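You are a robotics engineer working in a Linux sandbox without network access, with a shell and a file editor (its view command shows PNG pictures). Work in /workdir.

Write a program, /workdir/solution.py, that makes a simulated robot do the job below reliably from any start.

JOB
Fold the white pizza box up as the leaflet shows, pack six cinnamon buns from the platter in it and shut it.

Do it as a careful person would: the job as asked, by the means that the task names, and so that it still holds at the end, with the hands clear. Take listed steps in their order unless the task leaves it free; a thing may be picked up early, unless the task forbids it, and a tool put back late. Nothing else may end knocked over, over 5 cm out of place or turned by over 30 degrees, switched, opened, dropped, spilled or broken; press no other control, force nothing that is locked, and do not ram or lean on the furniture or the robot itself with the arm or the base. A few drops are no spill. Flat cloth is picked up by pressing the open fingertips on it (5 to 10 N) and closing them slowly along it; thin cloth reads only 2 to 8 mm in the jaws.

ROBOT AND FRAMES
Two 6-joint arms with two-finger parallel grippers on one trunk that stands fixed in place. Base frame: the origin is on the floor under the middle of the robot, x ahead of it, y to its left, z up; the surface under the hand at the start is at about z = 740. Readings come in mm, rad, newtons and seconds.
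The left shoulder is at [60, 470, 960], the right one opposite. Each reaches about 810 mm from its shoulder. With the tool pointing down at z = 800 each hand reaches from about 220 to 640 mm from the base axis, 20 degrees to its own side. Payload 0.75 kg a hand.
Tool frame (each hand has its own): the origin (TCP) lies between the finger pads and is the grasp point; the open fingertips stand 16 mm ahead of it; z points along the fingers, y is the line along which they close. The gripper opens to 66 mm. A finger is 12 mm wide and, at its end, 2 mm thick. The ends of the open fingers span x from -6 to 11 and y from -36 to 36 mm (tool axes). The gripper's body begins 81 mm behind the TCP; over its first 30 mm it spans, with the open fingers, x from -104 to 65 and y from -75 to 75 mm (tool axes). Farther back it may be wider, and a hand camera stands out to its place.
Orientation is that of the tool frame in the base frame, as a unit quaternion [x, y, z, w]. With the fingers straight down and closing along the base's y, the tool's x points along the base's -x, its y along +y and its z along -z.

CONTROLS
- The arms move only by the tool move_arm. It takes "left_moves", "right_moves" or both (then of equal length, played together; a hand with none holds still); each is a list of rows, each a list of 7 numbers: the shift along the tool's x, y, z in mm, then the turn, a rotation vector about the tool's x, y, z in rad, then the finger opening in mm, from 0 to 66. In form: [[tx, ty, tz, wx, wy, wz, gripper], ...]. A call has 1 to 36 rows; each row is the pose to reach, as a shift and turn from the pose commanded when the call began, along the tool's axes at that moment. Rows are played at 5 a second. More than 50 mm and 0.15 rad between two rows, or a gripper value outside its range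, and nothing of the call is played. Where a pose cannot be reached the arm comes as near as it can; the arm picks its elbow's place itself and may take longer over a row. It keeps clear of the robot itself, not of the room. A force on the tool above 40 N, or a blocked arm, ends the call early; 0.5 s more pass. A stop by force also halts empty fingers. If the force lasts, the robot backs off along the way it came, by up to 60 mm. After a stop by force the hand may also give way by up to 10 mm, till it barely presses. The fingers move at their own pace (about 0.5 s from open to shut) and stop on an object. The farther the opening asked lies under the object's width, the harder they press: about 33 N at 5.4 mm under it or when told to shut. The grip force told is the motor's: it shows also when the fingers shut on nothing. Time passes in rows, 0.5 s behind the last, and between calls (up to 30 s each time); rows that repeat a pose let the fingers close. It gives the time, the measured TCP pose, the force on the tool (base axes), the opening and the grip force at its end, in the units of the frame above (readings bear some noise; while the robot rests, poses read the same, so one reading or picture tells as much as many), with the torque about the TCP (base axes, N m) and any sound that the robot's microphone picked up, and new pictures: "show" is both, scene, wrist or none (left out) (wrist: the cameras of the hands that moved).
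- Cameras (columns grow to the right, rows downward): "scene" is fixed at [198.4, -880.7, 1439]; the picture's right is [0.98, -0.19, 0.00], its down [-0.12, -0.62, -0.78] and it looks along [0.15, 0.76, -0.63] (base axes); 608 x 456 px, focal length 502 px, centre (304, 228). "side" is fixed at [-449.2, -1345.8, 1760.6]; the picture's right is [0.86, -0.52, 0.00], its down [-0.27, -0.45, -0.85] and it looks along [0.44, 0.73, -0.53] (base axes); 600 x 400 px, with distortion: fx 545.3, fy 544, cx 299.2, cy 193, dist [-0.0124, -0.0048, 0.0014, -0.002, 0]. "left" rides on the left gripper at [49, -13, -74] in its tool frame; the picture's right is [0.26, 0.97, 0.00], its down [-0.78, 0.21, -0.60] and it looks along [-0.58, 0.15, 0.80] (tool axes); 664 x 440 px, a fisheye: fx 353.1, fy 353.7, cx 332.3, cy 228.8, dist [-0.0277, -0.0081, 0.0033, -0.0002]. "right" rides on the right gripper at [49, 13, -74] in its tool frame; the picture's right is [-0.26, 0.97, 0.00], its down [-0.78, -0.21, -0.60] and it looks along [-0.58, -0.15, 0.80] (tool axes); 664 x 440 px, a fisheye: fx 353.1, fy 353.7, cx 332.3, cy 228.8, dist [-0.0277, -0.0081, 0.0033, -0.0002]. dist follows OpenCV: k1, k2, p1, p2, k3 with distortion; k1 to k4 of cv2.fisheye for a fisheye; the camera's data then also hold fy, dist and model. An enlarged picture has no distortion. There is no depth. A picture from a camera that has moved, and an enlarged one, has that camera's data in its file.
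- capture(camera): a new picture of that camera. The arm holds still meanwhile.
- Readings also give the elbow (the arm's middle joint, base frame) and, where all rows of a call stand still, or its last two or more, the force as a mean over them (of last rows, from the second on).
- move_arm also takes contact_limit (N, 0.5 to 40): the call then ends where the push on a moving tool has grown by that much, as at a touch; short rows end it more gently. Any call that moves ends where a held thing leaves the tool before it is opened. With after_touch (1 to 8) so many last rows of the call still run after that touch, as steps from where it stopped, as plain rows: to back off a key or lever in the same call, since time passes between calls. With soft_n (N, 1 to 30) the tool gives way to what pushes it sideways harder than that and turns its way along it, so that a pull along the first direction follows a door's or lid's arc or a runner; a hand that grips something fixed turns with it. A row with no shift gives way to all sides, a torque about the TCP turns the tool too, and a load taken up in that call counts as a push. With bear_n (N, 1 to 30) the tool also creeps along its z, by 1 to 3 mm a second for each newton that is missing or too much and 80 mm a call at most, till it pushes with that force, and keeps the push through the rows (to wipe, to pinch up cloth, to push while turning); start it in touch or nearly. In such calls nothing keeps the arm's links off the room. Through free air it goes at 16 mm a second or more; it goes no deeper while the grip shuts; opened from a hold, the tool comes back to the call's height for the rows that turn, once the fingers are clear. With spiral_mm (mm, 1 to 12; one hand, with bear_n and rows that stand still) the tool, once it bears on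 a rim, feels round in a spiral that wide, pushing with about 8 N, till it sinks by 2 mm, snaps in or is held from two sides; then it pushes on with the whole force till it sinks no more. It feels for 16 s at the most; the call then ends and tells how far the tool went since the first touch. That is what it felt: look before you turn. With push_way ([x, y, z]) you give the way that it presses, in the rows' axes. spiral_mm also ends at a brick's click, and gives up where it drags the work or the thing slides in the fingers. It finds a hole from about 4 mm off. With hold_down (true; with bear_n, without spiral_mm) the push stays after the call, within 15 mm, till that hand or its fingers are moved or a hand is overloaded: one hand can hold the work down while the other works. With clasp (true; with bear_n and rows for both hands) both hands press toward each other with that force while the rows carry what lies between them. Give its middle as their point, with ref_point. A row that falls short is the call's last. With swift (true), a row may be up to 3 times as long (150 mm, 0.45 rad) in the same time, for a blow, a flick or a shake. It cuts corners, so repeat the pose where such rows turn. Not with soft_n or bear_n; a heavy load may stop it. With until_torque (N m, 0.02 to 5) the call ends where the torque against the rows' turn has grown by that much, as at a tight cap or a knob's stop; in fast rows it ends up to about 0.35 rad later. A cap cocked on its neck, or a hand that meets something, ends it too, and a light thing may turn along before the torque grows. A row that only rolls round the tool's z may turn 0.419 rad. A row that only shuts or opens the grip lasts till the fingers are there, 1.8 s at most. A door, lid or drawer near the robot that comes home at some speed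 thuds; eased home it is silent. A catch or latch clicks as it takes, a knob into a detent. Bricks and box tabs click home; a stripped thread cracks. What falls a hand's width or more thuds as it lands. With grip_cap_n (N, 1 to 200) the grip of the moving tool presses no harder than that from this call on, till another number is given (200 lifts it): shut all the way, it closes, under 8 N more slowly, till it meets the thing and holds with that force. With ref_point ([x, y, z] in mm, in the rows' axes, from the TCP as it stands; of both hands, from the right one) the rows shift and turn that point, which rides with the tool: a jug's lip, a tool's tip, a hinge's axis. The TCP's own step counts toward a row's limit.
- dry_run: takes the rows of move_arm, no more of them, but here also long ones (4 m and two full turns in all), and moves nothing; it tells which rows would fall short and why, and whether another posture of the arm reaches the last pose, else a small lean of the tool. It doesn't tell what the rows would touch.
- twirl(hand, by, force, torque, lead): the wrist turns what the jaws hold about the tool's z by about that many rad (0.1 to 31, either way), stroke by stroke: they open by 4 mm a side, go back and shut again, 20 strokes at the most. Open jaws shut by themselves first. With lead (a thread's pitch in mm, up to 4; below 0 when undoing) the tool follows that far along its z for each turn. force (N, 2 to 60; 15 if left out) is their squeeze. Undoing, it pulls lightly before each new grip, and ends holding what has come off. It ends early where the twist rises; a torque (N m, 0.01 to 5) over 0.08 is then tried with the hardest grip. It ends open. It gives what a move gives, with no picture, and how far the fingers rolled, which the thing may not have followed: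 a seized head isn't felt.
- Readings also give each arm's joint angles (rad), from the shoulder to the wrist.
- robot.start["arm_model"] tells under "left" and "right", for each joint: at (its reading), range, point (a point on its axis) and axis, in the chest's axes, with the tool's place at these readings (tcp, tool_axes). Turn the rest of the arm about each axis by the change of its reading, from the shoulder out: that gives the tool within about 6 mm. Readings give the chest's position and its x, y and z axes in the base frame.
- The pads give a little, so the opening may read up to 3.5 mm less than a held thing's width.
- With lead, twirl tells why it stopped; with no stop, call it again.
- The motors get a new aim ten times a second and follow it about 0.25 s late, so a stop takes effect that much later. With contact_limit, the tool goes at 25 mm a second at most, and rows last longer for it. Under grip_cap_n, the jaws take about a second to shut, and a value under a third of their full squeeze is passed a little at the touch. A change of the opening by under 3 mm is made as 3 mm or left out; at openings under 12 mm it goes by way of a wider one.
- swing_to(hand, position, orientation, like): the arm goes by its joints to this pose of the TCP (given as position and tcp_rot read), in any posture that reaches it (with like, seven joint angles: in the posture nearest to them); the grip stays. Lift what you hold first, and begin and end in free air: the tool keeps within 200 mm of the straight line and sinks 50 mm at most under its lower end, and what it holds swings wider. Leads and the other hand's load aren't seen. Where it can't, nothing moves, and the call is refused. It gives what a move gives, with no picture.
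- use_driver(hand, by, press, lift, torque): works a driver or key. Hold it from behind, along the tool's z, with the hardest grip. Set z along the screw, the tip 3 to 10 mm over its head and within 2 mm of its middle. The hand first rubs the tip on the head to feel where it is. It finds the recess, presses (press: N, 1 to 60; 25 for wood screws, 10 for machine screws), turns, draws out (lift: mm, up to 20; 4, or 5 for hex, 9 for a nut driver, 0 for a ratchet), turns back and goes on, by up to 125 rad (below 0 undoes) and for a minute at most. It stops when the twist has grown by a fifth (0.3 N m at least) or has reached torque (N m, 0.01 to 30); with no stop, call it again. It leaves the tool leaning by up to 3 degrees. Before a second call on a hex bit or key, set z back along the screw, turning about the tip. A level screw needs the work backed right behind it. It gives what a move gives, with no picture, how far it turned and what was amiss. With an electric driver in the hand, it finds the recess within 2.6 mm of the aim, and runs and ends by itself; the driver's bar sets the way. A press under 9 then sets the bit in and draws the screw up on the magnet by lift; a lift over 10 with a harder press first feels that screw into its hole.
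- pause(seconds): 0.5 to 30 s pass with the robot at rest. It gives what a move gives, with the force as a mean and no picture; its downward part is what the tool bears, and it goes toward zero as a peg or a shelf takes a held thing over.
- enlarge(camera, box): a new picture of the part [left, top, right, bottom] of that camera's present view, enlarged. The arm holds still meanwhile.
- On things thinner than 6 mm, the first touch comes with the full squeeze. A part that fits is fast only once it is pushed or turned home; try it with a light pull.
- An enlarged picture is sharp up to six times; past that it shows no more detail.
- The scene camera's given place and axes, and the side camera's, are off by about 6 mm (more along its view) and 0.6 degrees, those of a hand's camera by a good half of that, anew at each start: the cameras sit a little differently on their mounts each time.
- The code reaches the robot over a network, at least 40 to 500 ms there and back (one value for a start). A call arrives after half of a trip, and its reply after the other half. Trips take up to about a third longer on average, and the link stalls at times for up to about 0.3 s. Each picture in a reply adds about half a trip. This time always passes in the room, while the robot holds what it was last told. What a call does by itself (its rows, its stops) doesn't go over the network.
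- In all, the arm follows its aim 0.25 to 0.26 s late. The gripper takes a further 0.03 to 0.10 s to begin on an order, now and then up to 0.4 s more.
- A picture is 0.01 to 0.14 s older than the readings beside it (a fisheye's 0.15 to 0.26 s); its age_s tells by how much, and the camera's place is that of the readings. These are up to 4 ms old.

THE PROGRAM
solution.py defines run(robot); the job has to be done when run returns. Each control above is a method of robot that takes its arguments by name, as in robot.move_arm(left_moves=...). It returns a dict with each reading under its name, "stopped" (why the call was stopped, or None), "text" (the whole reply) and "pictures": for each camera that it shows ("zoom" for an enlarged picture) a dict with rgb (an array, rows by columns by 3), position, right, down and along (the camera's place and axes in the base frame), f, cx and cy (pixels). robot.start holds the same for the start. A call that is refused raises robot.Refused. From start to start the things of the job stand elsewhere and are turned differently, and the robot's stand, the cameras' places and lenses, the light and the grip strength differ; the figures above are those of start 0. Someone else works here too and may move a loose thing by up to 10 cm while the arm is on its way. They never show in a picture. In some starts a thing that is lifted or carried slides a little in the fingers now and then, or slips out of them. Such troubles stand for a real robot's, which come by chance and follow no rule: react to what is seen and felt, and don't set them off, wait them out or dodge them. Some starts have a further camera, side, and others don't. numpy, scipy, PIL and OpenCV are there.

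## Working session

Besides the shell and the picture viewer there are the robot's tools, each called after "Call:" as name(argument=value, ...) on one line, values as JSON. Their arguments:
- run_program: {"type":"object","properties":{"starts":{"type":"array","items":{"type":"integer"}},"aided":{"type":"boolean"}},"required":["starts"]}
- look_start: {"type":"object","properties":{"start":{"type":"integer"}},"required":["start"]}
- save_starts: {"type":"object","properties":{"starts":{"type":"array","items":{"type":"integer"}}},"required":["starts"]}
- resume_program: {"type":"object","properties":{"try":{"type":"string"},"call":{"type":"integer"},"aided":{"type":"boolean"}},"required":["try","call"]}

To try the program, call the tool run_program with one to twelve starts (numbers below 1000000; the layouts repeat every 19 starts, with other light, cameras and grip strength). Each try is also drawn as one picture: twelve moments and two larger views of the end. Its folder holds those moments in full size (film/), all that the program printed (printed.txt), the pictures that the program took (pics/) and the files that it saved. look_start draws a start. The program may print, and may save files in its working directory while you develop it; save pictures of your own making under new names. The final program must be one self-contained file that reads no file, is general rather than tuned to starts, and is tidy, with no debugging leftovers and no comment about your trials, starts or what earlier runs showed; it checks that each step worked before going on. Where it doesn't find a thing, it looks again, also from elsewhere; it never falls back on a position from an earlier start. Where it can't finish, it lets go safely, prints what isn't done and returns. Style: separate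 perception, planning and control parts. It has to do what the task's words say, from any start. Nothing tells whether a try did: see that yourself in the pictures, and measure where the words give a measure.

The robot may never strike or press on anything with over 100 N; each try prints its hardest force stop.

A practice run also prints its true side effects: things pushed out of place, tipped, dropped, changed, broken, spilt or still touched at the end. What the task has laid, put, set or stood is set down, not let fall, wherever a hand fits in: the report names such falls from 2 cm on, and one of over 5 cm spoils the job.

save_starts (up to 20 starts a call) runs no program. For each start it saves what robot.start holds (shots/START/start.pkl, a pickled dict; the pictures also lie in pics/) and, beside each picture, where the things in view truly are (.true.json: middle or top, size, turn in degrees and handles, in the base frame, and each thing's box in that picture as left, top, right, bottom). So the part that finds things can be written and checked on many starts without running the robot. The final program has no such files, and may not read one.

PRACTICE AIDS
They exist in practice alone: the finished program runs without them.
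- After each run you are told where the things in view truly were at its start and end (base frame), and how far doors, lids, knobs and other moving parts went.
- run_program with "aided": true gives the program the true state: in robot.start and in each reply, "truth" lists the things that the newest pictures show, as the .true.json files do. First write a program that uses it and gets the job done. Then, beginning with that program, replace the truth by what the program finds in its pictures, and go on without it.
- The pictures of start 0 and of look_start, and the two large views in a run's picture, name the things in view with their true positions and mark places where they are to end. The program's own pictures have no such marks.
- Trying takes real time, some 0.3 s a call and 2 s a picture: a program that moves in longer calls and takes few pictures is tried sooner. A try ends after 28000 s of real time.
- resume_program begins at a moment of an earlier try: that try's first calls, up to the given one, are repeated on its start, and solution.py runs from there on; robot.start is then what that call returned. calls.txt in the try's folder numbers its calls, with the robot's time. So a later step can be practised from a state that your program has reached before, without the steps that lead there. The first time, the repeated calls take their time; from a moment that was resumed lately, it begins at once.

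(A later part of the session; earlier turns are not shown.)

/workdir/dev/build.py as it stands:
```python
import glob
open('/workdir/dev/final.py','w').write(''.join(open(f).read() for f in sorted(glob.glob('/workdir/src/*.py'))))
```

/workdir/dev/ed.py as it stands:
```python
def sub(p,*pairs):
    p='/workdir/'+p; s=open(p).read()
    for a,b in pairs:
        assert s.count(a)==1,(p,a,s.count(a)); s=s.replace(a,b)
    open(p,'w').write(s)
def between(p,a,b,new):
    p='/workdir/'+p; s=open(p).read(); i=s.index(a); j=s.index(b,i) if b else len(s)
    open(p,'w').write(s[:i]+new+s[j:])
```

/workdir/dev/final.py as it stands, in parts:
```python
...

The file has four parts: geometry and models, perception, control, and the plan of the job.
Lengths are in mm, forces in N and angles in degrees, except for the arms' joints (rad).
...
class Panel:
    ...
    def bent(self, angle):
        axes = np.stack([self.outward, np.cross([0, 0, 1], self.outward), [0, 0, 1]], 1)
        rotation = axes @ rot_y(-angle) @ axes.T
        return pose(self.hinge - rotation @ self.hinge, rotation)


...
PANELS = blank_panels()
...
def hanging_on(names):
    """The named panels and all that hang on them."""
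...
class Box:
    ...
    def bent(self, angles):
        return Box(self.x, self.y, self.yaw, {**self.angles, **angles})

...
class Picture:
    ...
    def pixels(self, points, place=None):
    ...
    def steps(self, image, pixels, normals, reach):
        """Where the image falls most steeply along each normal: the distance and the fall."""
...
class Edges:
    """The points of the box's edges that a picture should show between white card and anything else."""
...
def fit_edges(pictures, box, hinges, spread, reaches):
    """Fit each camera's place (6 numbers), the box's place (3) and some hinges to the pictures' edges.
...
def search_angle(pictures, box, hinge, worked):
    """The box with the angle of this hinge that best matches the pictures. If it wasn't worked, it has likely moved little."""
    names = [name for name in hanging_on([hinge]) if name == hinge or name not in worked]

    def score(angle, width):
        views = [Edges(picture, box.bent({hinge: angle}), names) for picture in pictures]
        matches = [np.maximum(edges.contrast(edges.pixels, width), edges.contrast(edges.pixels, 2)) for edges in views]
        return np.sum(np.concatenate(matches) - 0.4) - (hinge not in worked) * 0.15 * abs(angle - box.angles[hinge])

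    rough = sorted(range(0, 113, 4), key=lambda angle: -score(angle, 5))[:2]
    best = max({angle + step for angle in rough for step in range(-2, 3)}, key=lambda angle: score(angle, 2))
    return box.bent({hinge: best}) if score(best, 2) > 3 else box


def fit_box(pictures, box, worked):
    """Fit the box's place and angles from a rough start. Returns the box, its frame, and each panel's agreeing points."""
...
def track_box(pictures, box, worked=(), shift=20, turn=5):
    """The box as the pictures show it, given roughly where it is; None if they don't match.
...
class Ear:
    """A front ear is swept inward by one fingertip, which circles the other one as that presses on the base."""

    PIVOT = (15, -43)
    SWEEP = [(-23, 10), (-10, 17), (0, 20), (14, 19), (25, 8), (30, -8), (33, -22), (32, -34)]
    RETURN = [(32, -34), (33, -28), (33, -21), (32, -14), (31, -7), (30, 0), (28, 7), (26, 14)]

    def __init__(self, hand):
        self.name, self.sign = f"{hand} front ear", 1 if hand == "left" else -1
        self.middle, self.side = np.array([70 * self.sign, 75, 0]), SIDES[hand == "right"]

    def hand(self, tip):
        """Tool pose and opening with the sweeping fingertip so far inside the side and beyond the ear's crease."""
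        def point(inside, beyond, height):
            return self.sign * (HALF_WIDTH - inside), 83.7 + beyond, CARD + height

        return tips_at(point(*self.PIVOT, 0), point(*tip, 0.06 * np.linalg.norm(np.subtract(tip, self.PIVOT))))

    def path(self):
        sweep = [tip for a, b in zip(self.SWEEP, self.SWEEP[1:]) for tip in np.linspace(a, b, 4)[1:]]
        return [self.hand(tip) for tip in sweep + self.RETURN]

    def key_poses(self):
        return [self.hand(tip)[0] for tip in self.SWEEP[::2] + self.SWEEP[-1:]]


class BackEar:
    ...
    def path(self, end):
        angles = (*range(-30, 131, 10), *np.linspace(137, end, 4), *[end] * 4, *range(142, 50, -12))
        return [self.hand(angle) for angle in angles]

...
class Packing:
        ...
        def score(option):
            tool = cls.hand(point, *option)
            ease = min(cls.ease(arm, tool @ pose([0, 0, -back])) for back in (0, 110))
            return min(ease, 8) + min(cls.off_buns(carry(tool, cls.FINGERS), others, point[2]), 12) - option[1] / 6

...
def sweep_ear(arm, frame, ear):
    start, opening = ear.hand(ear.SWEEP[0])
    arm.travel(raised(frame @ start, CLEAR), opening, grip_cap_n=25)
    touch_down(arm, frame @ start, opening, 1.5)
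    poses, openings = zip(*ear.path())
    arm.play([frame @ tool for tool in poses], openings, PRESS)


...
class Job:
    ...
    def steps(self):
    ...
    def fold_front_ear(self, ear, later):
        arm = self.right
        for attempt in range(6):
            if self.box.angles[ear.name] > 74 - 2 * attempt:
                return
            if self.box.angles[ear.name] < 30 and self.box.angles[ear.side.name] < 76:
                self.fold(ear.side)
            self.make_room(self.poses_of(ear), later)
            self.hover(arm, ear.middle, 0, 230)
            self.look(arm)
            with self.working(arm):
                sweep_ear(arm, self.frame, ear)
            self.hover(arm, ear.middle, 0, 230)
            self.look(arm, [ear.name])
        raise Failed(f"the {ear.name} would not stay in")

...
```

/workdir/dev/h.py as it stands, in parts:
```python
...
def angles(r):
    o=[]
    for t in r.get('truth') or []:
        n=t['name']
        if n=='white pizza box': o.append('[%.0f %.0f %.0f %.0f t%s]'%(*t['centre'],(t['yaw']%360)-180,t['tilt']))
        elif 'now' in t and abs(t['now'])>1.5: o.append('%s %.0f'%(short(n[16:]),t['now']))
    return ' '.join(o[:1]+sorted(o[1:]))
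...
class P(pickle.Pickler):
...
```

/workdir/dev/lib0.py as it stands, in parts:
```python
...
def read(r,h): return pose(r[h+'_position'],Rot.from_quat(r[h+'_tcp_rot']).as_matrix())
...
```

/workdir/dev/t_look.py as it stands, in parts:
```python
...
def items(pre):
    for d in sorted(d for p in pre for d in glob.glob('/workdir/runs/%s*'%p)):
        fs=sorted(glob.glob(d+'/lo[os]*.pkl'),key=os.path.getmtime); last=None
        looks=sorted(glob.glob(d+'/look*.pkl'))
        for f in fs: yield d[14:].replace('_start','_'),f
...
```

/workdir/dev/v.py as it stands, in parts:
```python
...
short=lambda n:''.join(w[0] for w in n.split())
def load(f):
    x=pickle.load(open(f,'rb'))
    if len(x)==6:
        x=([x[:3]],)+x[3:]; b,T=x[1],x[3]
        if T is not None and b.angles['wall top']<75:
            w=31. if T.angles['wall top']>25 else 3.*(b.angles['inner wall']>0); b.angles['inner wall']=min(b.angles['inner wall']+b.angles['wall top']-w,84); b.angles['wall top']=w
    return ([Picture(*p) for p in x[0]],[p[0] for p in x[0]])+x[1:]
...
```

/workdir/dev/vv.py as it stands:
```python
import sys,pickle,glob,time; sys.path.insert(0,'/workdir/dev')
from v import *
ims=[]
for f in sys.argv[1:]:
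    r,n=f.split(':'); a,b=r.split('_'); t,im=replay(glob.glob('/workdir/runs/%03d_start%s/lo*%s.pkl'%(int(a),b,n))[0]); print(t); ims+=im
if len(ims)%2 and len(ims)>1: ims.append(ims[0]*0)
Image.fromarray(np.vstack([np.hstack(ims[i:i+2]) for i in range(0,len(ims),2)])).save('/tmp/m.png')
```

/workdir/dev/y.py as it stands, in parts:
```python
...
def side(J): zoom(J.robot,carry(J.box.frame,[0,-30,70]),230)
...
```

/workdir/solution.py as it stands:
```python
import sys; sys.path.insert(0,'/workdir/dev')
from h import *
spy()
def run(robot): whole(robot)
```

```bash
cd /workdir; cp dev/final.py dev/final_092.py; ls runs | cut -c1-3 | uniq -c | tail -12; python3 - <<'E'
import sys; sys.path.insert(0,'dev')
from ed import *
sub('src/b_perception.py',('''    return box.bent({hinge: best}) if score(best, 2) > 3 else box
''','''    enough = min(3, 12 + max(score(best - 9, 2), score(best + 9, 2)))       # in shade a peak is low, but still stands out
    return box.bent({hinge: best}) if score(best, 2) > enough else box
'''))
sub('src/e_job.py',('''                sweep_ear(arm, self.frame, ear)
''','''                sweep_ear(arm, self.frame, ear)
            self.box = self.box.bent({ear.side.name: ear.SIDE_AFTER})
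'''))
sub('src/c_planning.py',('''    PIVOT = (15, -43)
''','''    PIVOT, SIDE_AFTER = (15, -43), 70.0       # the sweep leaves the side leaning outward
'''))
E
python3 dev/build.py; python3 dev/vv.py 92_59:0246 92_59:0250 92_59:0254 92_59:0258 92_59:0262; time timeout 560 python3 dev/t_look.py 092_start59 092_start57 092_start58 092_start60
```

```text
      1 081
      1 082
      1 083
     10 084
      1 085
     12 086
      1 087
     12 088
      1 089
      1 090
      1 091
     12 092
0246 2.3s LOST d0,0,0 z0.0  n146 0.86 n293 0.80
0250 2.8s LOST d0,0,0 z0.0  n134 0.89 n305 0.80
0254 2.5s LOST d0,0,0 z0.0  n204 0.74 n305 0.80
0258 2.4s LOST d0,0,0 z0.0  n233 0.87 n305 0.80
0262 2.7s  d1,-2,0 z0.5  n234 0.74 n303 0.82
092_57 79 1059:l 84/90
092_58 72 0982:l 86/93
092_59 17 0246:LOST
bad 3 of 240 median angle err 0.6 time 1.6
real	3m29.067s
user	6m12.813s
sys	0m11.553s
```

```bash
cd /workdir; cat > /tmp/d1.py <<'E'
import sys; sys.path.insert(0,'/workdir/dev')
from v import *
import final
for n in ('0246','0250','0254','0258','0262'):
  for side in (None,70):
    ps,datas,box,a,T=load('/workdir/runs/092_start59/look%s.pkl'%n)
    if side: box=box.bent({'left side':side})
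    b=search_angle(ps,box,'left side',a[0]); s1=b.angles['left side']
    b,f,votes=fit_box(ps,box,a[0])
    print(n,side,s1,'  fit',round(b.x),round(b.y),round(b.yaw),{short(k):round(v) for k,v in b.angles.items() if v},{short(k):(len(v),float(round(v.mean(),2))) for k,v in votes.items() if len(v) and short(k) in('ls','lfe','lbe')}, '%.2f'%np.concatenate(list(votes.values())).mean(), track_box(ps,box,*a) is not None)
E
python3 /tmp/d1.py
```

```text
0246 None 109   fit 338 -210 0 {'rs': 80, 'rfe': -7, 'rbe': -6, 'ls': 109, 'lfe': -2, 'lbe': -10} {'ls': (53, 0.72), 'lfe': (24, 0.42), 'lbe': (28, 0.11)} 0.82 False
0246 70 70   fit 338 -211 0 {'rs': 80, 'rfe': -7, 'rbe': -6, 'ls': 67, 'lfe': 67, 'lbe': -6} {'ls': (50, 0.46), 'lfe': (68, 0.82), 'lbe': (37, 0.19)} 0.83 True
0250 None 80.97920800264234   fit 339 -210 0 {'rs': 80, 'rfe': -7, 'rbe': -6, 'ls': 80, 'lfe': -5, 'lbe': -11} {'ls': (48, 0.0), 'lfe': (41, 0.05), 'lbe': (12, 0.33)} 0.74 False
0250 70 68   fit 339 -210 0 {'rs': 80, 'rfe': -7, 'rbe': -6, 'ls': 67, 'lfe': 68, 'lbe': -3} {'ls': (57, 0.58), 'lfe': (72, 0.67), 'lbe': (16, 0.25)} 0.85 True
0254 None 104   fit 338 -211 0 {'rs': 80, 'rfe': -7, 'rbe': -7, 'ls': 103, 'lfe': 0, 'lbe': -2} {'ls': (58, 0.31), 'lfe': (18, 0.33), 'lbe': (22, 0.41)} 0.80 False
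0254 70 70   fit 338 -211 0 {'rs': 80, 'rfe': -7, 'rbe': -7, 'ls': 68, 'lfe': 67, 'lbe': -6} {'ls': (62, 0.32), 'lfe': (70, 0.61), 'lbe': (40, 0.22)} 0.79 True
0258 None 112   fit 338 -210 0 {'rs': 80, 'rfe': -7, 'rbe': -6, 'ls': 112, 'lfe': -4, 'lbe': -7} {'ls': (80, 0.35), 'lfe': (27, 0.44), 'lbe': (20, 0.0)} 0.80 False
0258 70 112   fit 338 -210 0 {'rs': 80, 'rfe': -7, 'rbe': -6, 'ls': 112, 'lfe': -4, 'lbe': -7} {'ls': (80, 0.35), 'lfe': (27, 0.44), 'lbe': (20, 0.0)} 0.80 False
0262 None 73   fit 338 -211 0 {'rs': 80, 'rfe': -7, 'rbe': -6, 'ls': 69, 'lfe': 67, 'lbe': -4} {'ls': (62, 0.27), 'lfe': (67, 0.6), 'lbe': (35, 0.09)} 0.79 True
0262 70 73   fit 338 -211 0 {'rs': 80, 'rfe': -7, 'rbe': -6, 'ls': 69, 'lfe': 67, 'lbe': -4} {'ls': (62, 0.27), 'lfe': (67, 0.6), 'lbe': (35, 0.09)} 0.79 True
```

```bash
cd /workdir; cat > /tmp/d2.py <<'E'
import sys; sys.path.insert(0,'/workdir/dev')
from v import *
ims=[]
for n in ('0250','0258'):
    ps,datas,box,a,T=load('/workdir/runs/092_start59/look%s.pkl'%n)
    b=fit_edges(ps,T,['left side','left front ear','left back ear'],([1.]*3+[.002]*3)*len(ps)+[8,8,2,1,1,1],(6,5,4,3,2))[0]
    row=[]
    for p,d in zip(ps,datas):
        E=Edges(p,b,['left side','left front ear','left back ear']); c=E.pixels.mean(0); K=3
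        x0,y0=int(np.clip(c[0]-105,0,664-210)),int(np.clip(c[1]-105,0,440-210))
        im=cv2.resize(d['rgb'][y0:y0+210,x0:x0+210],None,fx=K,fy=K,interpolation=cv2.INTER_CUBIC)
        w=cv2.resize(np.uint8(np.clip(p.whiteness[y0:y0+210,x0:x0+210]*400+60,0,255)),None,fx=K,fy=K)
        w=np.dstack([w]*3).copy()
        for q,g in zip(E.pixels,E.agreement):
            cv2.circle(w,tuple(np.int32((q-[x0,y0]+.5)*K)),1,(0,200,0) if g==1 else (0,0,255) if g else (255,0,0),-1)
        row.append(np.vstack([im,w]))
    ims+=row
Image.fromarray(np.hstack(ims)).resize((1890,945)).save('/tmp/m.png')
E
python3 /tmp/d2.py
```

```text
(no output)
```

View /tmp/m.png

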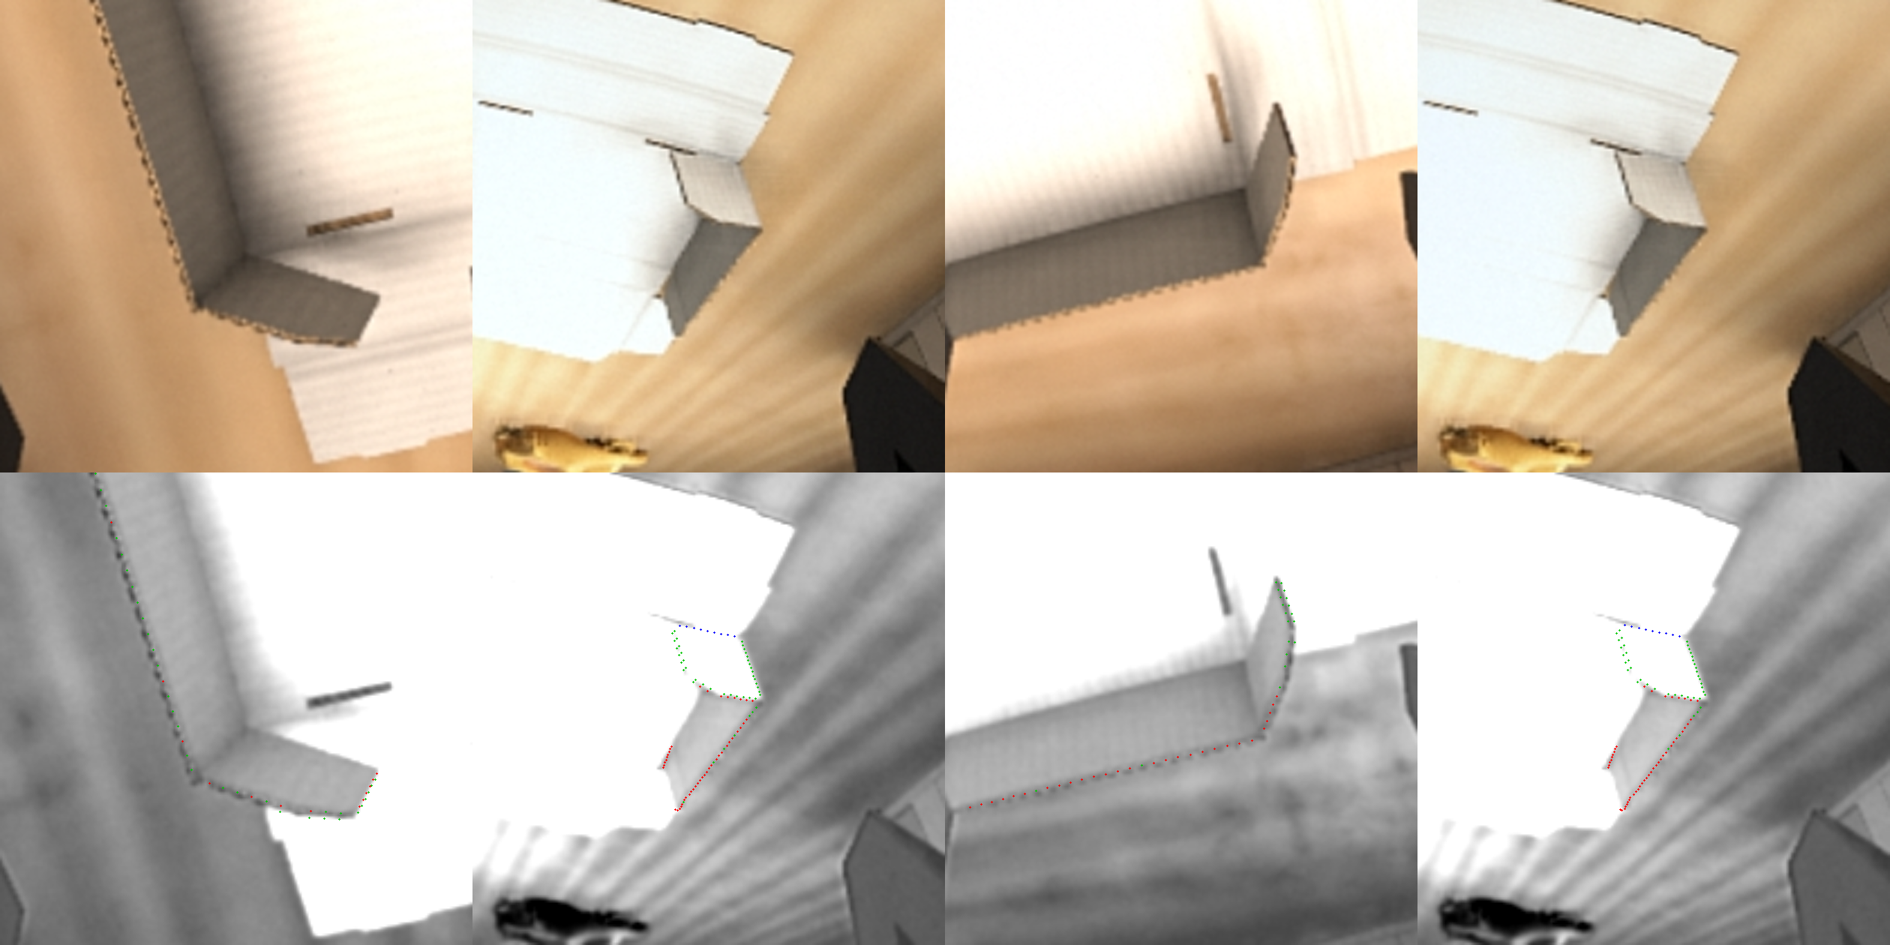

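```bash
cd /workdir; python3 - <<'E'
import sys; sys.path.insert(0,'dev')
from ed import *
sub('src/b_perception.py',('''    enough = min(3, 12 + max(score(best - 9, 2), score(best + 9, 2)))       # in shade a peak is low, but still stands out
    return box.bent({hinge: best}) if score(best, 2) > enough else box
''','''    return box.bent({hinge: best}) if score(best, 2) > 3 else box
'''))
sub('src/a_geometry.py',('The file has four parts: geometry and models, perception, control, and the plan of the job.','The file has five parts: geometry and models, perception, planning, control, and the job\'s steps.'))
E
python3 dev/build.py; python3 /tmp/d1.py | cut -c1-200; python3 -m pyflakes dev/final.py 2>&1 | head; python3 - <<'E'
import ast,re
s=open('/workdir/dev/final.py').read(); t=ast.parse(s)
names=set()
for n in ast.walk(t):
    if isinstance(n,(ast.FunctionDef,ast.ClassDef)): names.add(n.name)
    if isinstance(n,ast.Name) and isinstance(n.ctx,ast.Store): names.add(n.id)
    if isinstance(n,ast.arg): names.add(n.arg)
    if isinstance(n,ast.Attribute) and isinstance(n.ctx,ast.Store): names.add(n.attr)
print([n for n in names if len(re.findall(r'\b'+n+r'\b',s))<2])
print(max(map(len,s.split('\n'))), [l for l in s.split('\n') if re.search(r'open\(|pickle|truth|start \d|trial',l)])
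E
```

```text
0246 None 80.97920800264234   fit 338 -210 0 {'rs': 80, 'rfe': -7, 'rbe': -6, 'ls': 80, 'lfe': 94, 'lbe': -7} {'ls': (50, 0.06), 'lfe': (64, 0.45), 'lbe': (29, 0.28)} 0.73 False
0246 70 70   fit 338 -211 0 {'rs': 80, 'rfe': -7, 'rbe': -6, 'ls': 67, 'lfe': 67, 'lbe': -6} {'ls': (50, 0.46), 'lfe': (68, 0.82), 'lbe': (37, 0.19)} 0.83 True
0250 None 80.97920800264234   fit 339 -210 0 {'rs': 80, 'rfe': -7, 'rbe': -6, 'ls': 80, 'lfe': -5, 'lbe': -11} {'ls': (48, 0.0), 'lfe': (41, 0.05), 'lbe': (12, 0.33)} 0.74 False
0250 70 70   fit 339 -210 0 {'rs': 80, 'rfe': -7, 'rbe': -6, 'ls': 67, 'lfe': 68, 'lbe': -3} {'ls': (57, 0.58), 'lfe': (72, 0.67), 'lbe': (16, 0.25)} 0.85 True
0254 None 80.97920800264234   fit 338 -211 0 {'rs': 80, 'rfe': -7, 'rbe': -7, 'ls': 80, 'lfe': -4, 'lbe': -7} {'ls': (56, 0.0), 'lfe': (40, 0.05), 'lbe': (42, 0.14)} 0.69 False
0254 70 70   fit 338 -211 0 {'rs': 80, 'rfe': -7, 'rbe': -7, 'ls': 68, 'lfe': 67, 'lbe': -6} {'ls': (62, 0.32), 'lfe': (70, 0.61), 'lbe': (40, 0.22)} 0.79 True
0258 None 80.97920800264234   fit 338 -210 0 {'rs': 80, 'rfe': -7, 'rbe': -6, 'ls': 80, 'lfe': -4, 'lbe': -11} {'ls': (53, 0.0), 'lfe': (41, 0.05), 'lbe': (13, 0.38)} 0.78 False
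0258 70 70   fit 338 -210 0 {'rs': 80, 'rfe': -7, 'rbe': -7, 'ls': 68, 'lfe': 67, 'lbe': -3} {'ls': (60, 0.28), 'lfe': (69, 0.73), 'lbe': (19, 0.21)} 0.84 True
0262 None 80.97920800264234   fit 338 -211 0 {'rs': 80, 'rfe': -7, 'rbe': -6, 'ls': 80, 'lfe': -4, 'lbe': -11} {'ls': (56, 0.0), 'lfe': (42, 0.05), 'lbe': (33, 0.18)} 0.72 False
0262 70 70   fit 338 -211 0 {'rs': 80, 'rfe': -7, 'rbe': -6, 'ls': 69, 'lfe': 67, 'lbe': -3} {'ls': (62, 0.27), 'lfe': (67, 0.6), 'lbe': (35, 0.06)} 0.78 True
python3.13: No module named pyflakes
[]
129 []
```

```bash
cd /workdir; cp solution.py dev/harness_solution.py; cp dev/final.py solution.py; cp dev/final.py dev/final_093.py
cat > dev/t_white.py <<'E'
import os; os.environ['OMP_NUM_THREADS']=os.environ['OPENBLAS_NUM_THREADS']='1'
import sys,pickle,glob,time; sys.path.insert(0,'/workdir/dev')
import final
from v import *
from multiprocessing import Pool
cv2.setNumThreads(1)
V={'lin':(1,.45),'g5k45':(.5,.45),'g5k55':(.5,.55),'g7k5':(.7,.5)}
def one(f):
    out={}
    for name,(g,k) in V.items():
        ps,_,box,a,T=load(f)
        if len(a)>1 or T is None: return None
        w=a[0] if a else ()
        for n in w:
            if n.endswith('front ear'): box=box.bent({PANELS[n].parent:70.})
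        for p in ps:
            x=p.rgb[...,2]**g-(k*p.rgb[...,0])**g; p.whiteness=x/np.percentile(x,95)
        fits=[]; fb=final.fit_box
        def spy(*aa):
            r=fb(*aa); fits.append(r); return r
        final.fit_box=spy; r=track_box(ps,box,*a); final.fit_box=fb
        b,F,votes=max(fits,key=lambda fit: np.sum(np.concatenate(list(fit[2].values())) - 0.5))
        ag=np.concatenate(list(votes.values())); fl=[np.concatenate([votes[n] for n in hanging_on([h])]) for h in w]
        out[name]=dict(ok=r is not None,b=b,ag=ag.mean(),flap=min([x.mean() if len(x) else 0 for x in fl],default=1),z=F[2,3])
    return f,T,w,out
if __name__=='__main__':
    fs=sorted(f for p in ('086','088','092') for f in glob.glob('/workdir/runs/%s*/look*.pkl'%p)); fs=[f for i,f in enumerate(fs) if i%3==0 or '092_start59' in f]
    print(len(fs),flush=True)
    with Pool(2) as P: R=[r for r in P.map(one,fs,8) if r]
    pickle.dump(R,open('/tmp/white.pkl','wb')); print('done')
E
nohup nice python3 dev/t_white.py > /tmp/white.log 2>&1 &
sleep 20; cat /tmp/white.log
```

```text
919
```

Call:
run_program(starts=[76,77,78,79,80,81,82,83,84,85,86,87])

```text
start 76: the program ran to its end; ended at 1767 s after 1069 calls; force stops 2, the hardest at 50 N; side effects: none; picture: runs/093_start76/film.png
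truly, at the start (base frame, mm): white pizza box middle [330.0, -150.0, 741.0], turned -173.0 degrees; cinnamon bun middle [463.0, 104.0, 762.0], turned 67.0 degrees; white pizza box inside top [330.0, -152.0, 743.0], turned -173.0 degrees; cinnamon bun middle [293.0, 98.0, 762.0], turned 159.0 degrees; cinnamon bun middle [290.0, 182.0, 762.0], turned 92.0 degrees; cinnamon bun middle [378.0, 101.0, 762.0], turned -67.0 degrees; cinnamon bun middle [375.0, 185.0, 762.0], turned -134.0 degrees; cinnamon bun middle [460.0, 187.0, 762.0], turned 0.0 degrees; platter middle [377.0, 143.0, 745.0], turned -88.0 degrees; white pizza box inner wall middle [309.0, 21.0, 741.0], turned to -0.0 degrees (shut 90.0, open 0.0); white pizza box front wall middle [316.0, -38.0, 741.0], turned to -0.0 degrees (shut 90.0, open 0.0); white pizza box wall top middle [313.0, -8.0, 741.0], turned to -0.0 degrees (shut 90.0, open 0.0); white pizza box right front ear middle [189.0, -54.0, 741.0], turned to -0.0 degrees (shut 90.0, open 0.0); white pizza box right side middle [203.0, -166.0, 741.0], turned to 0.0 degrees (shut 90.0, open 0.0); white pizza box left front ear middle [443.0, -23.0, 741.0], turned to -0.0 degrees (shut 90.0, open 0.0); white pizza box left side middle [457.0, -135.0, 741.0], turned to 0.0 degrees (shut 90.0, open 0.0)
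truly, at the end (base frame, mm): white pizza box middle [313.0, -87.0, 741.0], turned -176.0 degrees; cinnamon bun middle [375.0, -123.0, 755.0], turned 143.0 degrees; white pizza box inside top [313.0, -89.0, 743.0], turned -176.0 degrees; cinnamon bun middle [257.0, -131.0, 755.0], turned -178.0 degrees; cinnamon bun middle [315.0, -123.0, 755.0], turned -152.0 degrees; cinnamon bun middle [372.0, -59.0, 755.0], turned -30.0 degrees; cinnamon bun middle [252.0, -68.0, 755.0], turned -65.0 degrees; platter middle [377.0, 143.0, 745.0], turned -88.0 degrees; white pizza box wall top middle [308.0, -4.0, 795.0], turned to 82.8 degrees (shut 90.0, open 0.0); white pizza box left front ear middle [380.0, 0.0, 768.0], turned to 89.6 degrees (shut 90.0, open 0.0); white pizza box front wall middle [307.0, -1.0, 768.0], turned to 89.5 degrees (shut 90.0, open 0.0); white pizza box inner wall middle [308.0, -8.0, 769.0], turned to 96.4 degrees (shut 90.0, open 0.0); white pizza box lid flap middle [308.0, -12.0, 772.0], turned to 88.9 degrees (shut 90.0, open 0.0); white pizza box lid middle [313.0, -93.0, 794.0], turned to 91.1 degrees (shut 90.0, open 0.0); white pizza box left lid wing middle [409.0, -84.0, 774.0], turned to 92.2 degrees (shut 90.0, open 0.0); white pizza box left side middle [415.0, -81.0, 768.0], turned to 89.2 degrees (shut 90.0, open 0.0)
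truly, parts that move: white pizza box inner wall turns from 90 (shut) to 0 (open) degrees: -0 at the start, -0 to 153.2 on the way, 96.4 at the end; white pizza box front wall turns from 90 (shut) to 0 (open) degrees: -0 at the start, -0.1 to 90.7 on the way, 89.5 at the end; white pizza box wall top turns from 90 (shut) to 0 (open) degrees: -0 at the start, -0.6 to 84.1 on the way, 82.8 at the end; white pizza box right front ear turns from 90 (shut) to 0 (open) degrees: -0 at the start, -11.2 to 91.6 on the way, 89.6 at the end; white pizza box right side turns from 90 (shut) to 0 (open) degrees: 0 at the start, 0 to 139.5 on the way, 89.7 at the end; white pizza box left front ear turns from 90 (shut) to 0 (open) degrees: -0 at the start, -19.4 to 93.8 on the way, 89.6 at the end; white pizza box left side turns from 90 (shut) to 0 (open) degrees: 0 at the start, 0 to 142.4 on the way, 89.2 at the end; white pizza box back wall turns from 90 (shut) to 0 (open) degrees: -0 at the start, -0.1 to 90.5 on the way, 89 at the end
Done: find the blank
Done: clear the blank
Done: fold the sides up
Done: turn the front ears in
Done: crease the inner wall
Done: crease the front wall
Done: lock the front wall
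Done: turn the back ears in
Done: fold the lid's wings
Done: fold the lid's flap
Done: raise the back wall
Done: pack the buns
Done: shut the lid

start 77: the program ran to its end; ended at 1642 s after 1018 calls; force stops 3, the hardest at 40 N; side effects: none; picture: runs/093_start77/film.png
truly, at the start (base frame, mm): white pizza box middle [468.0, -180.0, 741.0], turned 175.0 degrees; cinnamon bun middle [445.0, 190.0, 762.0], turned -135.0 degrees; white pizza box inside top [468.0, -182.0, 743.0], turned 175.0 degrees; cinnamon bun middle [530.0, 191.0, 762.0], turned -1.0 degrees; cinnamon bun middle [360.0, 189.0, 762.0], turned 91.0 degrees; cinnamon bun middle [446.0, 106.0, 762.0], turned -68.0 degrees; cinnamon bun middle [361.0, 105.0, 762.0], turned 158.0 degrees; cinnamon bun middle [531.0, 107.0, 762.0], turned 66.0 degrees; platter middle [445.0, 148.0, 745.0], turned -89.0 degrees; white pizza box right front ear middle [350.0, -57.0, 741.0], turned to -0.0 degrees (shut 90.0, open 0.0); white pizza box right side middle [340.0, -169.0, 741.0], turned to 0.0 degrees (shut 90.0, open 0.0); white pizza box inner wall middle [482.0, -8.0, 741.0], turned to -0.0 degrees (shut 90.0, open 0.0); white pizza box front wall middle [477.0, -67.0, 741.0], turned to -0.0 degrees (shut 90.0, open 0.0); white pizza box wall top middle [480.0, -37.0, 741.0], turned to -0.0 degrees (shut 90.0, open 0.0); white pizza box right back ear middle [331.0, -281.0, 741.0], turned to 0.0 degrees (shut 90.0, open 0.0); white pizza box back wall middle [458.0, -293.0, 741.0], turned to -0.0 degrees (shut 90.0, open 0.0)
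truly, at the end (base frame, mm): white pizza box middle [323.0, -89.0, 741.0], turned -172.0 degrees; white pizza box inside top [324.0, -90.0, 743.0], turned -172.0 degrees; cinnamon bun middle [271.0, -139.0, 755.0], turned 127.0 degrees; cinnamon bun middle [329.0, -127.0, 755.0], turned -105.0 degrees; cinnamon bun middle [374.0, -54.0, 755.0], turned -61.0 degrees; cinnamon bun middle [262.0, -71.0, 755.0], turned -81.0 degrees; cinnamon bun middle [317.0, -61.0, 755.0], turned 68.0 degrees; platter middle [445.0, 148.0, 745.0], turned -89.0 degrees; white pizza box wall top middle [311.0, -6.0, 795.0], turned to 82.9 degrees (shut 90.0, open 0.0); white pizza box left front ear middle [383.0, 4.0, 768.0], turned to 89.6 degrees (shut 90.0, open 0.0); white pizza box front wall middle [311.0, -3.0, 768.0], turned to 89.5 degrees (shut 90.0, open 0.0); white pizza box inner wall middle [312.0, -10.0, 769.0], turned to 96.3 degrees (shut 90.0, open 0.0); white pizza box lid flap middle [312.0, -14.0, 770.0], turned to 86.5 degrees (shut 90.0, open 0.0); white pizza box right front ear middle [239.0, -17.0, 768.0], turned to 89.6 degrees (shut 90.0, open 0.0); white pizza box lid middle [324.0, -96.0, 793.0], turned to 93.3 degrees (shut 90.0, open 0.0); white pizza box left lid wing middle [420.0, -78.0, 772.0], turned to 89.0 degrees (shut 90.0, open 0.0)
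truly, parts that move: white pizza box right front ear turns from 90 (shut) to 0 (open) degrees: -0 at the start, -20.9 to 102.1 on the way, 89.6 at the end; white pizza box right side turns from 90 (shut) to 0 (open) degrees: 0 at the start, 0 to 143.2 on the way, 88.9 at the end; white pizza box inner wall turns from 90 (shut) to 0 (open) degrees: -0 at the start, -0 to 154.2 on the way, 96.3 at the end; white pizza box front wall turns from 90 (shut) to 0 (open) degrees: -0 at the start, -0.1 to 91.7 on the way, 89.5 at the end; white pizza box wall top turns from 90 (shut) to 0 (open) degrees: -0 at the start, -0.4 to 84.2 on the way, 82.9 at the end; white pizza box right back ear turns from 90 (shut) to 0 (open) degrees: 0 at the start, -21.1 to 90 on the way, 89.5 at the end; white pizza box back wall turns from 90 (shut) to 0 (open) degrees: -0 at the start, -0.4 to 90.5 on the way, 87.7 at the end; white pizza box left side turns from 90 (shut) to 0 (open) degrees: 0 at the start, 0 to 143.2 on the way, 88.9 at the end
Done: find the blank
Done: clear the blank
Done: fold the sides up
Done: turn the front ears in
Done: crease the inner wall
Done: crease the front wall
Done: lock the front wall
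Done: turn the back ears in
Done: fold the lid's wings
Done: fold the lid's flap
Done: raise the back wall
Done: pack the buns
Done: shut the lid

start 78: the program ran to its end; ended at 1851 s after 1035 calls; force stops 2, the hardest at 50 N; side effects: none; picture: runs/093_start78/film.png
truly, at the start (base frame, mm): white pizza box middle [433.0, -127.0, 741.0], turned 178.0 degrees; cinnamon bun middle [472.0, 235.0, 762.0], turned -147.0 degrees; white pizza box inside top [433.0, -128.0, 743.0], turned 178.0 degrees; cinnamon bun middle [456.0, 152.0, 762.0], turned -80.0 degrees; cinnamon bun middle [372.0, 168.0, 762.0], turned 146.0 degrees; cinnamon bun middle [539.0, 136.0, 762.0], turned 54.0 degrees; cinnamon bun middle [555.0, 219.0, 762.0], turned -13.0 degrees; cinnamon bun middle [388.0, 251.0, 762.0], turned 79.0 degrees; white pizza box right front ear middle [308.0, -10.0, 741.0], turned to -0.0 degrees (shut 90.0, open 0.0); white pizza box right side middle [305.0, -123.0, 741.0], turned to 0.0 degrees (shut 90.0, open 0.0); platter middle [464.0, 193.0, 745.0], turned -101.0 degrees; white pizza box front wall middle [436.0, -13.0, 741.0], turned to -0.0 degrees (shut 90.0, open 0.0); white pizza box wall top middle [437.0, 17.0, 741.0], turned to -0.0 degrees (shut 90.0, open 0.0); white pizza box inner wall middle [438.0, 46.0, 741.0], turned to -0.0 degrees (shut 90.0, open 0.0); white pizza box right back ear middle [301.0, -235.0, 741.0], turned to 0.0 degrees (shut 90.0, open 0.0); white pizza box back wall middle [429.0, -240.0, 741.0], turned to -0.0 degrees (shut 90.0, open 0.0)
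truly, at the end (base frame, mm): white pizza box middle [326.0, -77.0, 741.0], turned -164.0 degrees; cinnamon bun middle [390.0, -99.0, 755.0], turned 128.0 degrees; white pizza box inside top [326.0, -78.0, 743.0], turned -164.0 degrees; cinnamon bun middle [281.0, -130.0, 755.0], turned 115.0 degrees; cinnamon bun middle [334.0, -115.0, 755.0], turned -115.0 degrees; cinnamon bun middle [367.0, -30.0, 755.0], turned -59.0 degrees; white pizza box wall top middle [304.0, 4.0, 795.0], turned to 83.5 degrees (shut 90.0, open 0.0); platter middle [464.0, 193.0, 745.0], turned -101.0 degrees; white pizza box left front ear middle [373.0, 23.0, 768.0], turned to 89.6 degrees (shut 90.0, open 0.0); white pizza box front wall middle [303.0, 7.0, 768.0], turned to 89.5 degrees (shut 90.0, open 0.0); white pizza box inner wall middle [305.0, 0.0, 769.0], turned to 95.7 degrees (shut 90.0, open 0.0); white pizza box lid flap middle [306.0, -4.0, 772.0], turned to 87.3 degrees (shut 90.0, open 0.0); white pizza box right front ear middle [234.0, -16.0, 768.0], turned to 89.6 degrees (shut 90.0, open 0.0); white pizza box lid middle [328.0, -84.0, 794.0], turned to 92.4 degrees (shut 90.0, open 0.0); white pizza box left lid wing middle [420.0, -54.0, 774.0], turned to 91.1 degrees (shut 90.0, open 0.0); white pizza box left side middle [424.0, -49.0, 768.0], turned to 89.6 degrees (shut 90.0, open 0.0)
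truly, parts that move: white pizza box right front ear turns from 90 (shut) to 0 (open) degrees: -0 at the start, -26.3 to 99.4 on the way, 89.6 at the end; white pizza box right side turns from 90 (shut) to 0 (open) degrees: 0 at the start, 0 to 146 on the way, 89 at the end; white pizza box front wall turns from 90 (shut) to 0 (open) degrees: -0 at the start, -0.1 to 92.3 on the way, 89.5 at the end; white pizza box wall top turns from 90 (shut) to 0 (open) degrees: -0 at the start, -0.3 to 84.8 on the way, 83.5 at the end; white pizza box inner wall turns from 90 (shut) to 0 (open) degrees: -0 at the start, -0 to 154.7 on the way, 95.7 at the end; white pizza box right back ear turns from 90 (shut) to 0 (open) degrees: 0 at the start, -26.2 to 90 on the way, 89.4 at the end; white pizza box back wall turns from 90 (shut) to 0 (open) degrees: -0 at the start, -0.2 to 90.5 on the way, 87.6 at the end; white pizza box left side turns from 90 (shut) to 0 (open) degrees: 0 at the start, 0 to 143.2 on the way, 89.6 at the end
Done: find the blank
Done: clear the blank
Done: fold the sides up
Done: turn the front ears in
Done: crease the inner wall
Done: crease the front wall
Done: lock the front wall
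Done: turn the back ears in
Done: fold the lid's wings
Done: fold the lid's flap
Done: raise the back wall
Done: pack the buns
Done: shut the lid

start 79: the program ran to its end; ended at 1683 s after 1062 calls; force stops 2, the hardest at 40 N; side effects: none; picture: runs/093_start79/film.png
truly, at the start (base frame, mm): white pizza box middle [350.0, -173.0, 741.0], turned 168.0 degrees; cinnamon bun middle [358.0, 104.0, 762.0], turned -65.0 degrees; white pizza box inside top [350.0, -174.0, 743.0], turned 168.0 degrees; cinnamon bun middle [273.0, 98.0, 762.0], turned 161.0 degrees; cinnamon bun middle [437.0, 194.0, 762.0], turned 2.0 degrees; cinnamon bun middle [367.0, -80.0, 755.0], turned -19.0 degrees; cinnamon bun middle [443.0, 110.0, 762.0], turned 69.0 degrees; cinnamon bun middle [353.0, 188.0, 762.0], turned -132.0 degrees; platter middle [355.0, 146.0, 745.0], turned -86.0 degrees; white pizza box left side middle [475.0, -200.0, 741.0], turned to 0.0 degrees (shut 90.0, open 0.0); white pizza box left back ear middle [451.0, -310.0, 741.0], turned to 0.0 degrees (shut 90.0, open 0.0); white pizza box back wall middle [326.0, -283.0, 741.0], turned to -0.0 degrees (shut 90.0, open 0.0); white pizza box left front ear middle [499.0, -90.0, 741.0], turned to 0.0 degrees (shut 90.0, open 0.0); white pizza box front wall middle [374.0, -62.0, 741.0], turned to -0.0 degrees (shut 90.0, open 0.0); white pizza box wall top middle [380.0, -33.0, 741.0], turned to 0.0 degrees (shut 90.0, open 0.0); white pizza box inner wall middle [387.0, -4.0, 741.0], turned to -0.0 degrees (shut 90.0, open 0.0)
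truly, at the end (base frame, mm): white pizza box middle [308.0, -89.0, 741.0], turned -176.0 degrees; cinnamon bun middle [367.0, -124.0, 755.0], turned -2.0 degrees; white pizza box inside top [308.0, -91.0, 743.0], turned -176.0 degrees; cinnamon bun middle [253.0, -131.0, 755.0], turned -159.0 degrees; cinnamon bun middle [313.0, -132.0, 755.0], turned -150.0 degrees; cinnamon bun middle [357.0, -55.0, 755.0], turned 27.0 degrees; cinnamon bun middle [246.0, -69.0, 755.0], turned -101.0 degrees; cinnamon bun middle [296.0, -64.0, 755.0], turned 69.0 degrees; platter middle [355.0, 146.0, 745.0], turned -86.0 degrees; white pizza box wall top middle [302.0, -6.0, 795.0], turned to 82.6 degrees (shut 90.0, open 0.0); white pizza box left front ear middle [374.0, -1.0, 768.0], turned to 89.6 degrees (shut 90.0, open 0.0); white pizza box front wall middle [301.0, -3.0, 768.0], turned to 89.5 degrees (shut 90.0, open 0.0); white pizza box lid flap middle [302.0, -14.0, 773.0], turned to 89.0 degrees (shut 90.0, open 0.0); white pizza box inner wall middle [302.0, -10.0, 769.0], turned to 96.6 degrees (shut 90.0, open 0.0); white pizza box right front ear middle [229.0, -11.0, 768.0], turned to 89.6 degrees (shut 90.0, open 0.0); white pizza box lid middle [308.0, -95.0, 795.0], turned to 90.9 degrees (shut 90.0, open 0.0)
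truly, parts that move: white pizza box left side turns from 90 (shut) to 0 (open) degrees: 0 at the start, 0 to 142.5 on the way, 89 at the end; white pizza box left back ear turns from 90 (shut) to 0 (open) degrees: 0 at the start, -18.3 to 90.1 on the way, 89.9 at the end; white pizza box back wall turns from 90 (shut) to 0 (open) degrees: -0 at the start, -0.1 to 90.5 on the way, 88.8 at the end; white pizza box left front ear turns from 90 (shut) to 0 (open) degrees: 0 at the start, -18.2 to 116.1 on the way, 89.6 at the end; white pizza box front wall turns from 90 (shut) to 0 (open) degrees: -0 at the start, -0.1 to 94 on the way, 89.5 at the end; white pizza box wall top turns from 90 (shut) to 0 (open) degrees: 0 at the start, -0.4 to 83.6 on the way, 82.6 at the end; white pizza box inner wall turns from 90 (shut) to 0 (open) degrees: -0 at the start, -0 to 153.1 on the way, 96.6 at the end; white pizza box right side turns from 90 (shut) to 0 (open) degrees: 0 at the start, 0 to 137.6 on the way, 89 at the end
Done: find the blank
Done: clear the blank
Done: fold the sides up
Done: turn the front ears in
Done: crease the inner wall
Done: crease the front wall
Done: lock the front wall
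Done: turn the back ears in
Done: fold the lid's wings
Done: fold the lid's flap
Done: raise the back wall
Done: pack the buns
Done: shut the lid

start 80: the program ran to its end; ended at 1989 s after 1023 calls; force stops 3, the hardest at 48 N; side effects: none; picture: runs/093_start80/film.png
truly, at the start (base frame, mm): white pizza box middle [439.0, -230.0, 741.0], turned 171.0 degrees; cinnamon bun middle [339.0, 69.0, 762.0], turned 147.0 degrees; white pizza box inside top [439.0, -231.0, 743.0], turned 171.0 degrees; cinnamon bun middle [437.0, 137.0, 762.0], turned -146.0 degrees; cinnamon bun middle [422.0, 54.0, 762.0], turned -79.0 degrees; cinnamon bun middle [506.0, 39.0, 762.0], turned 55.0 degrees; cinnamon bun middle [520.0, 122.0, 762.0], turned -12.0 degrees; cinnamon bun middle [353.0, 151.0, 762.0], turned 80.0 degrees; platter middle [430.0, 95.0, 745.0], turned -100.0 degrees; white pizza box right side middle [312.0, -209.0, 741.0], turned to 0.0 degrees (shut 90.0, open 0.0); white pizza box right front ear middle [330.0, -98.0, 741.0], turned to -0.0 degrees (shut 90.0, open 0.0); white pizza box inner wall middle [466.0, -59.0, 741.0], turned to -0.0 degrees (shut 90.0, open 0.0); white pizza box right back ear middle [295.0, -320.0, 741.0], turned to 0.0 degrees (shut 90.0, open 0.0); white pizza box front wall middle [457.0, -118.0, 741.0], turned to -0.0 degrees (shut 90.0, open 0.0); white pizza box wall top middle [462.0, -88.0, 741.0], turned to -0.0 degrees (shut 90.0, open 0.0); white pizza box back wall middle [421.0, -341.0, 741.0], turned to -0.0 degrees (shut 90.0, open 0.0)
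truly, at the end (base frame, mm): white pizza box middle [321.0, -90.0, 741.0], turned -179.0 degrees; cinnamon bun middle [379.0, -130.0, 755.0], turned 113.0 degrees; white pizza box inside top [321.0, -92.0, 743.0], turned -179.0 degrees; cinnamon bun middle [262.0, -132.0, 755.0], turned 97.0 degrees; cinnamon bun middle [321.0, -129.0, 755.0], turned -133.0 degrees; cinnamon bun middle [376.0, -65.0, 755.0], turned -73.0 degrees; cinnamon bun middle [262.0, -65.0, 755.0], turned -94.0 degrees; cinnamon bun middle [321.0, -66.0, 755.0], turned 58.0 degrees; white pizza box wall top middle [320.0, -7.0, 795.0], turned to 85.0 degrees (shut 90.0, open 0.0); platter middle [430.0, 95.0, 745.0], turned -100.0 degrees; white pizza box front wall middle [320.0, -3.0, 768.0], turned to 89.5 degrees (shut 90.0, open 0.0); white pizza box lid flap middle [320.0, -14.0, 772.0], turned to 90.3 degrees (shut 90.0, open 0.0); white pizza box inner wall middle [320.0, -10.0, 769.0], turned to 94.2 degrees (shut 90.0, open 0.0); white pizza box left front ear middle [392.0, -6.0, 768.0], turned to 89.6 degrees (shut 90.0, open 0.0); white pizza box right front ear middle [247.0, -8.0, 768.0], turned to 89.6 degrees (shut 90.0, open 0.0); white pizza box lid middle [321.0, -95.0, 794.0], turned to 89.9 degrees (shut 90.0, open 0.0)
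truly, parts that move: white pizza box right side turns from 90 (shut) to 0 (open) degrees: 0 at the start, 0 to 139.4 on the way, 89 at the end; white pizza box right front ear turns from 90 (shut) to 0 (open) degrees: -0 at the start, -9.3 to 103.2 on the way, 89.6 at the end; white pizza box inner wall turns from 90 (shut) to 0 (open) degrees: -0 at the start, -0 to 151.6 on the way, 94.2 at the end; white pizza box right back ear turns from 90 (shut) to 0 (open) degrees: 0 at the start, -9.2 to 90 on the way, 90 at the end; white pizza box front wall turns from 90 (shut) to 0 (open) degrees: -0 at the start, -0.1 to 93.4 on the way, 89.5 at the end; white pizza box wall top turns from 90 (shut) to 0 (open) degrees: -0 at the start, -0.4 to 86.1 on the way, 85 at the end; white pizza box back wall turns from 90 (shut) to 0 (open) degrees: -0 at the start, -0.1 to 90.5 on the way, 90.3 at the end; white pizza box left side turns from 90 (shut) to 0 (open) degrees: 0 at the start, 0 to 144.2 on the way, 89 at the end
Done: find the blank
Done: clear the blank
Done: fold the sides up
Done: turn the front ears in
Done: crease the inner wall
Done: crease the front wall
Done: lock the front wall
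Done: turn the back ears in
Done: fold the lid's wings
Done: fold the lid's flap
Done: raise the back wall
Done: pack the buns
Done: shut the lid

start 81: the program ran to its end; ended at 1874 s after 1164 calls; force stops 6, the hardest at 48 N; side effects: none; picture: runs/093_start81/film.png
truly, at the start (base frame, mm): white pizza box middle [394.0, -260.0, 741.0], turned 158.0 degrees; cinnamon bun middle [428.0, 146.0, 762.0], turned 2.0 degrees; white pizza box inside top [394.0, -261.0, 743.0], turned 158.0 degrees; cinnamon bun middle [258.0, 133.0, 762.0], turned 94.0 degrees; cinnamon bun middle [265.0, 49.0, 762.0], turned 161.0 degrees; cinnamon bun middle [343.0, 140.0, 762.0], turned -132.0 degrees; cinnamon bun middle [434.0, 62.0, 762.0], turned 69.0 degrees; cinnamon bun middle [349.0, 56.0, 762.0], turned -65.0 degrees; platter middle [346.0, 98.0, 745.0], turned -86.0 degrees; white pizza box front wall middle [436.0, -155.0, 741.0], turned to -0.0 degrees (shut 90.0, open 0.0); white pizza box right front ear middle [317.0, -108.0, 741.0], turned to -0.0 degrees (shut 90.0, open 0.0); white pizza box right side middle [275.0, -213.0, 741.0], turned to 0.0 degrees (shut 90.0, open 0.0); white pizza box wall top middle [447.0, -127.0, 741.0], turned to -0.0 degrees (shut 90.0, open 0.0); white pizza box inner wall middle [458.0, -99.0, 741.0], turned to -0.0 degrees (shut 90.0, open 0.0); white pizza box back wall middle [353.0, -365.0, 741.0], turned to -0.0 degrees (shut 90.0, open 0.0); white pizza box right back ear middle [234.0, -317.0, 741.0], turned to 0.0 degrees (shut 90.0, open 0.0)
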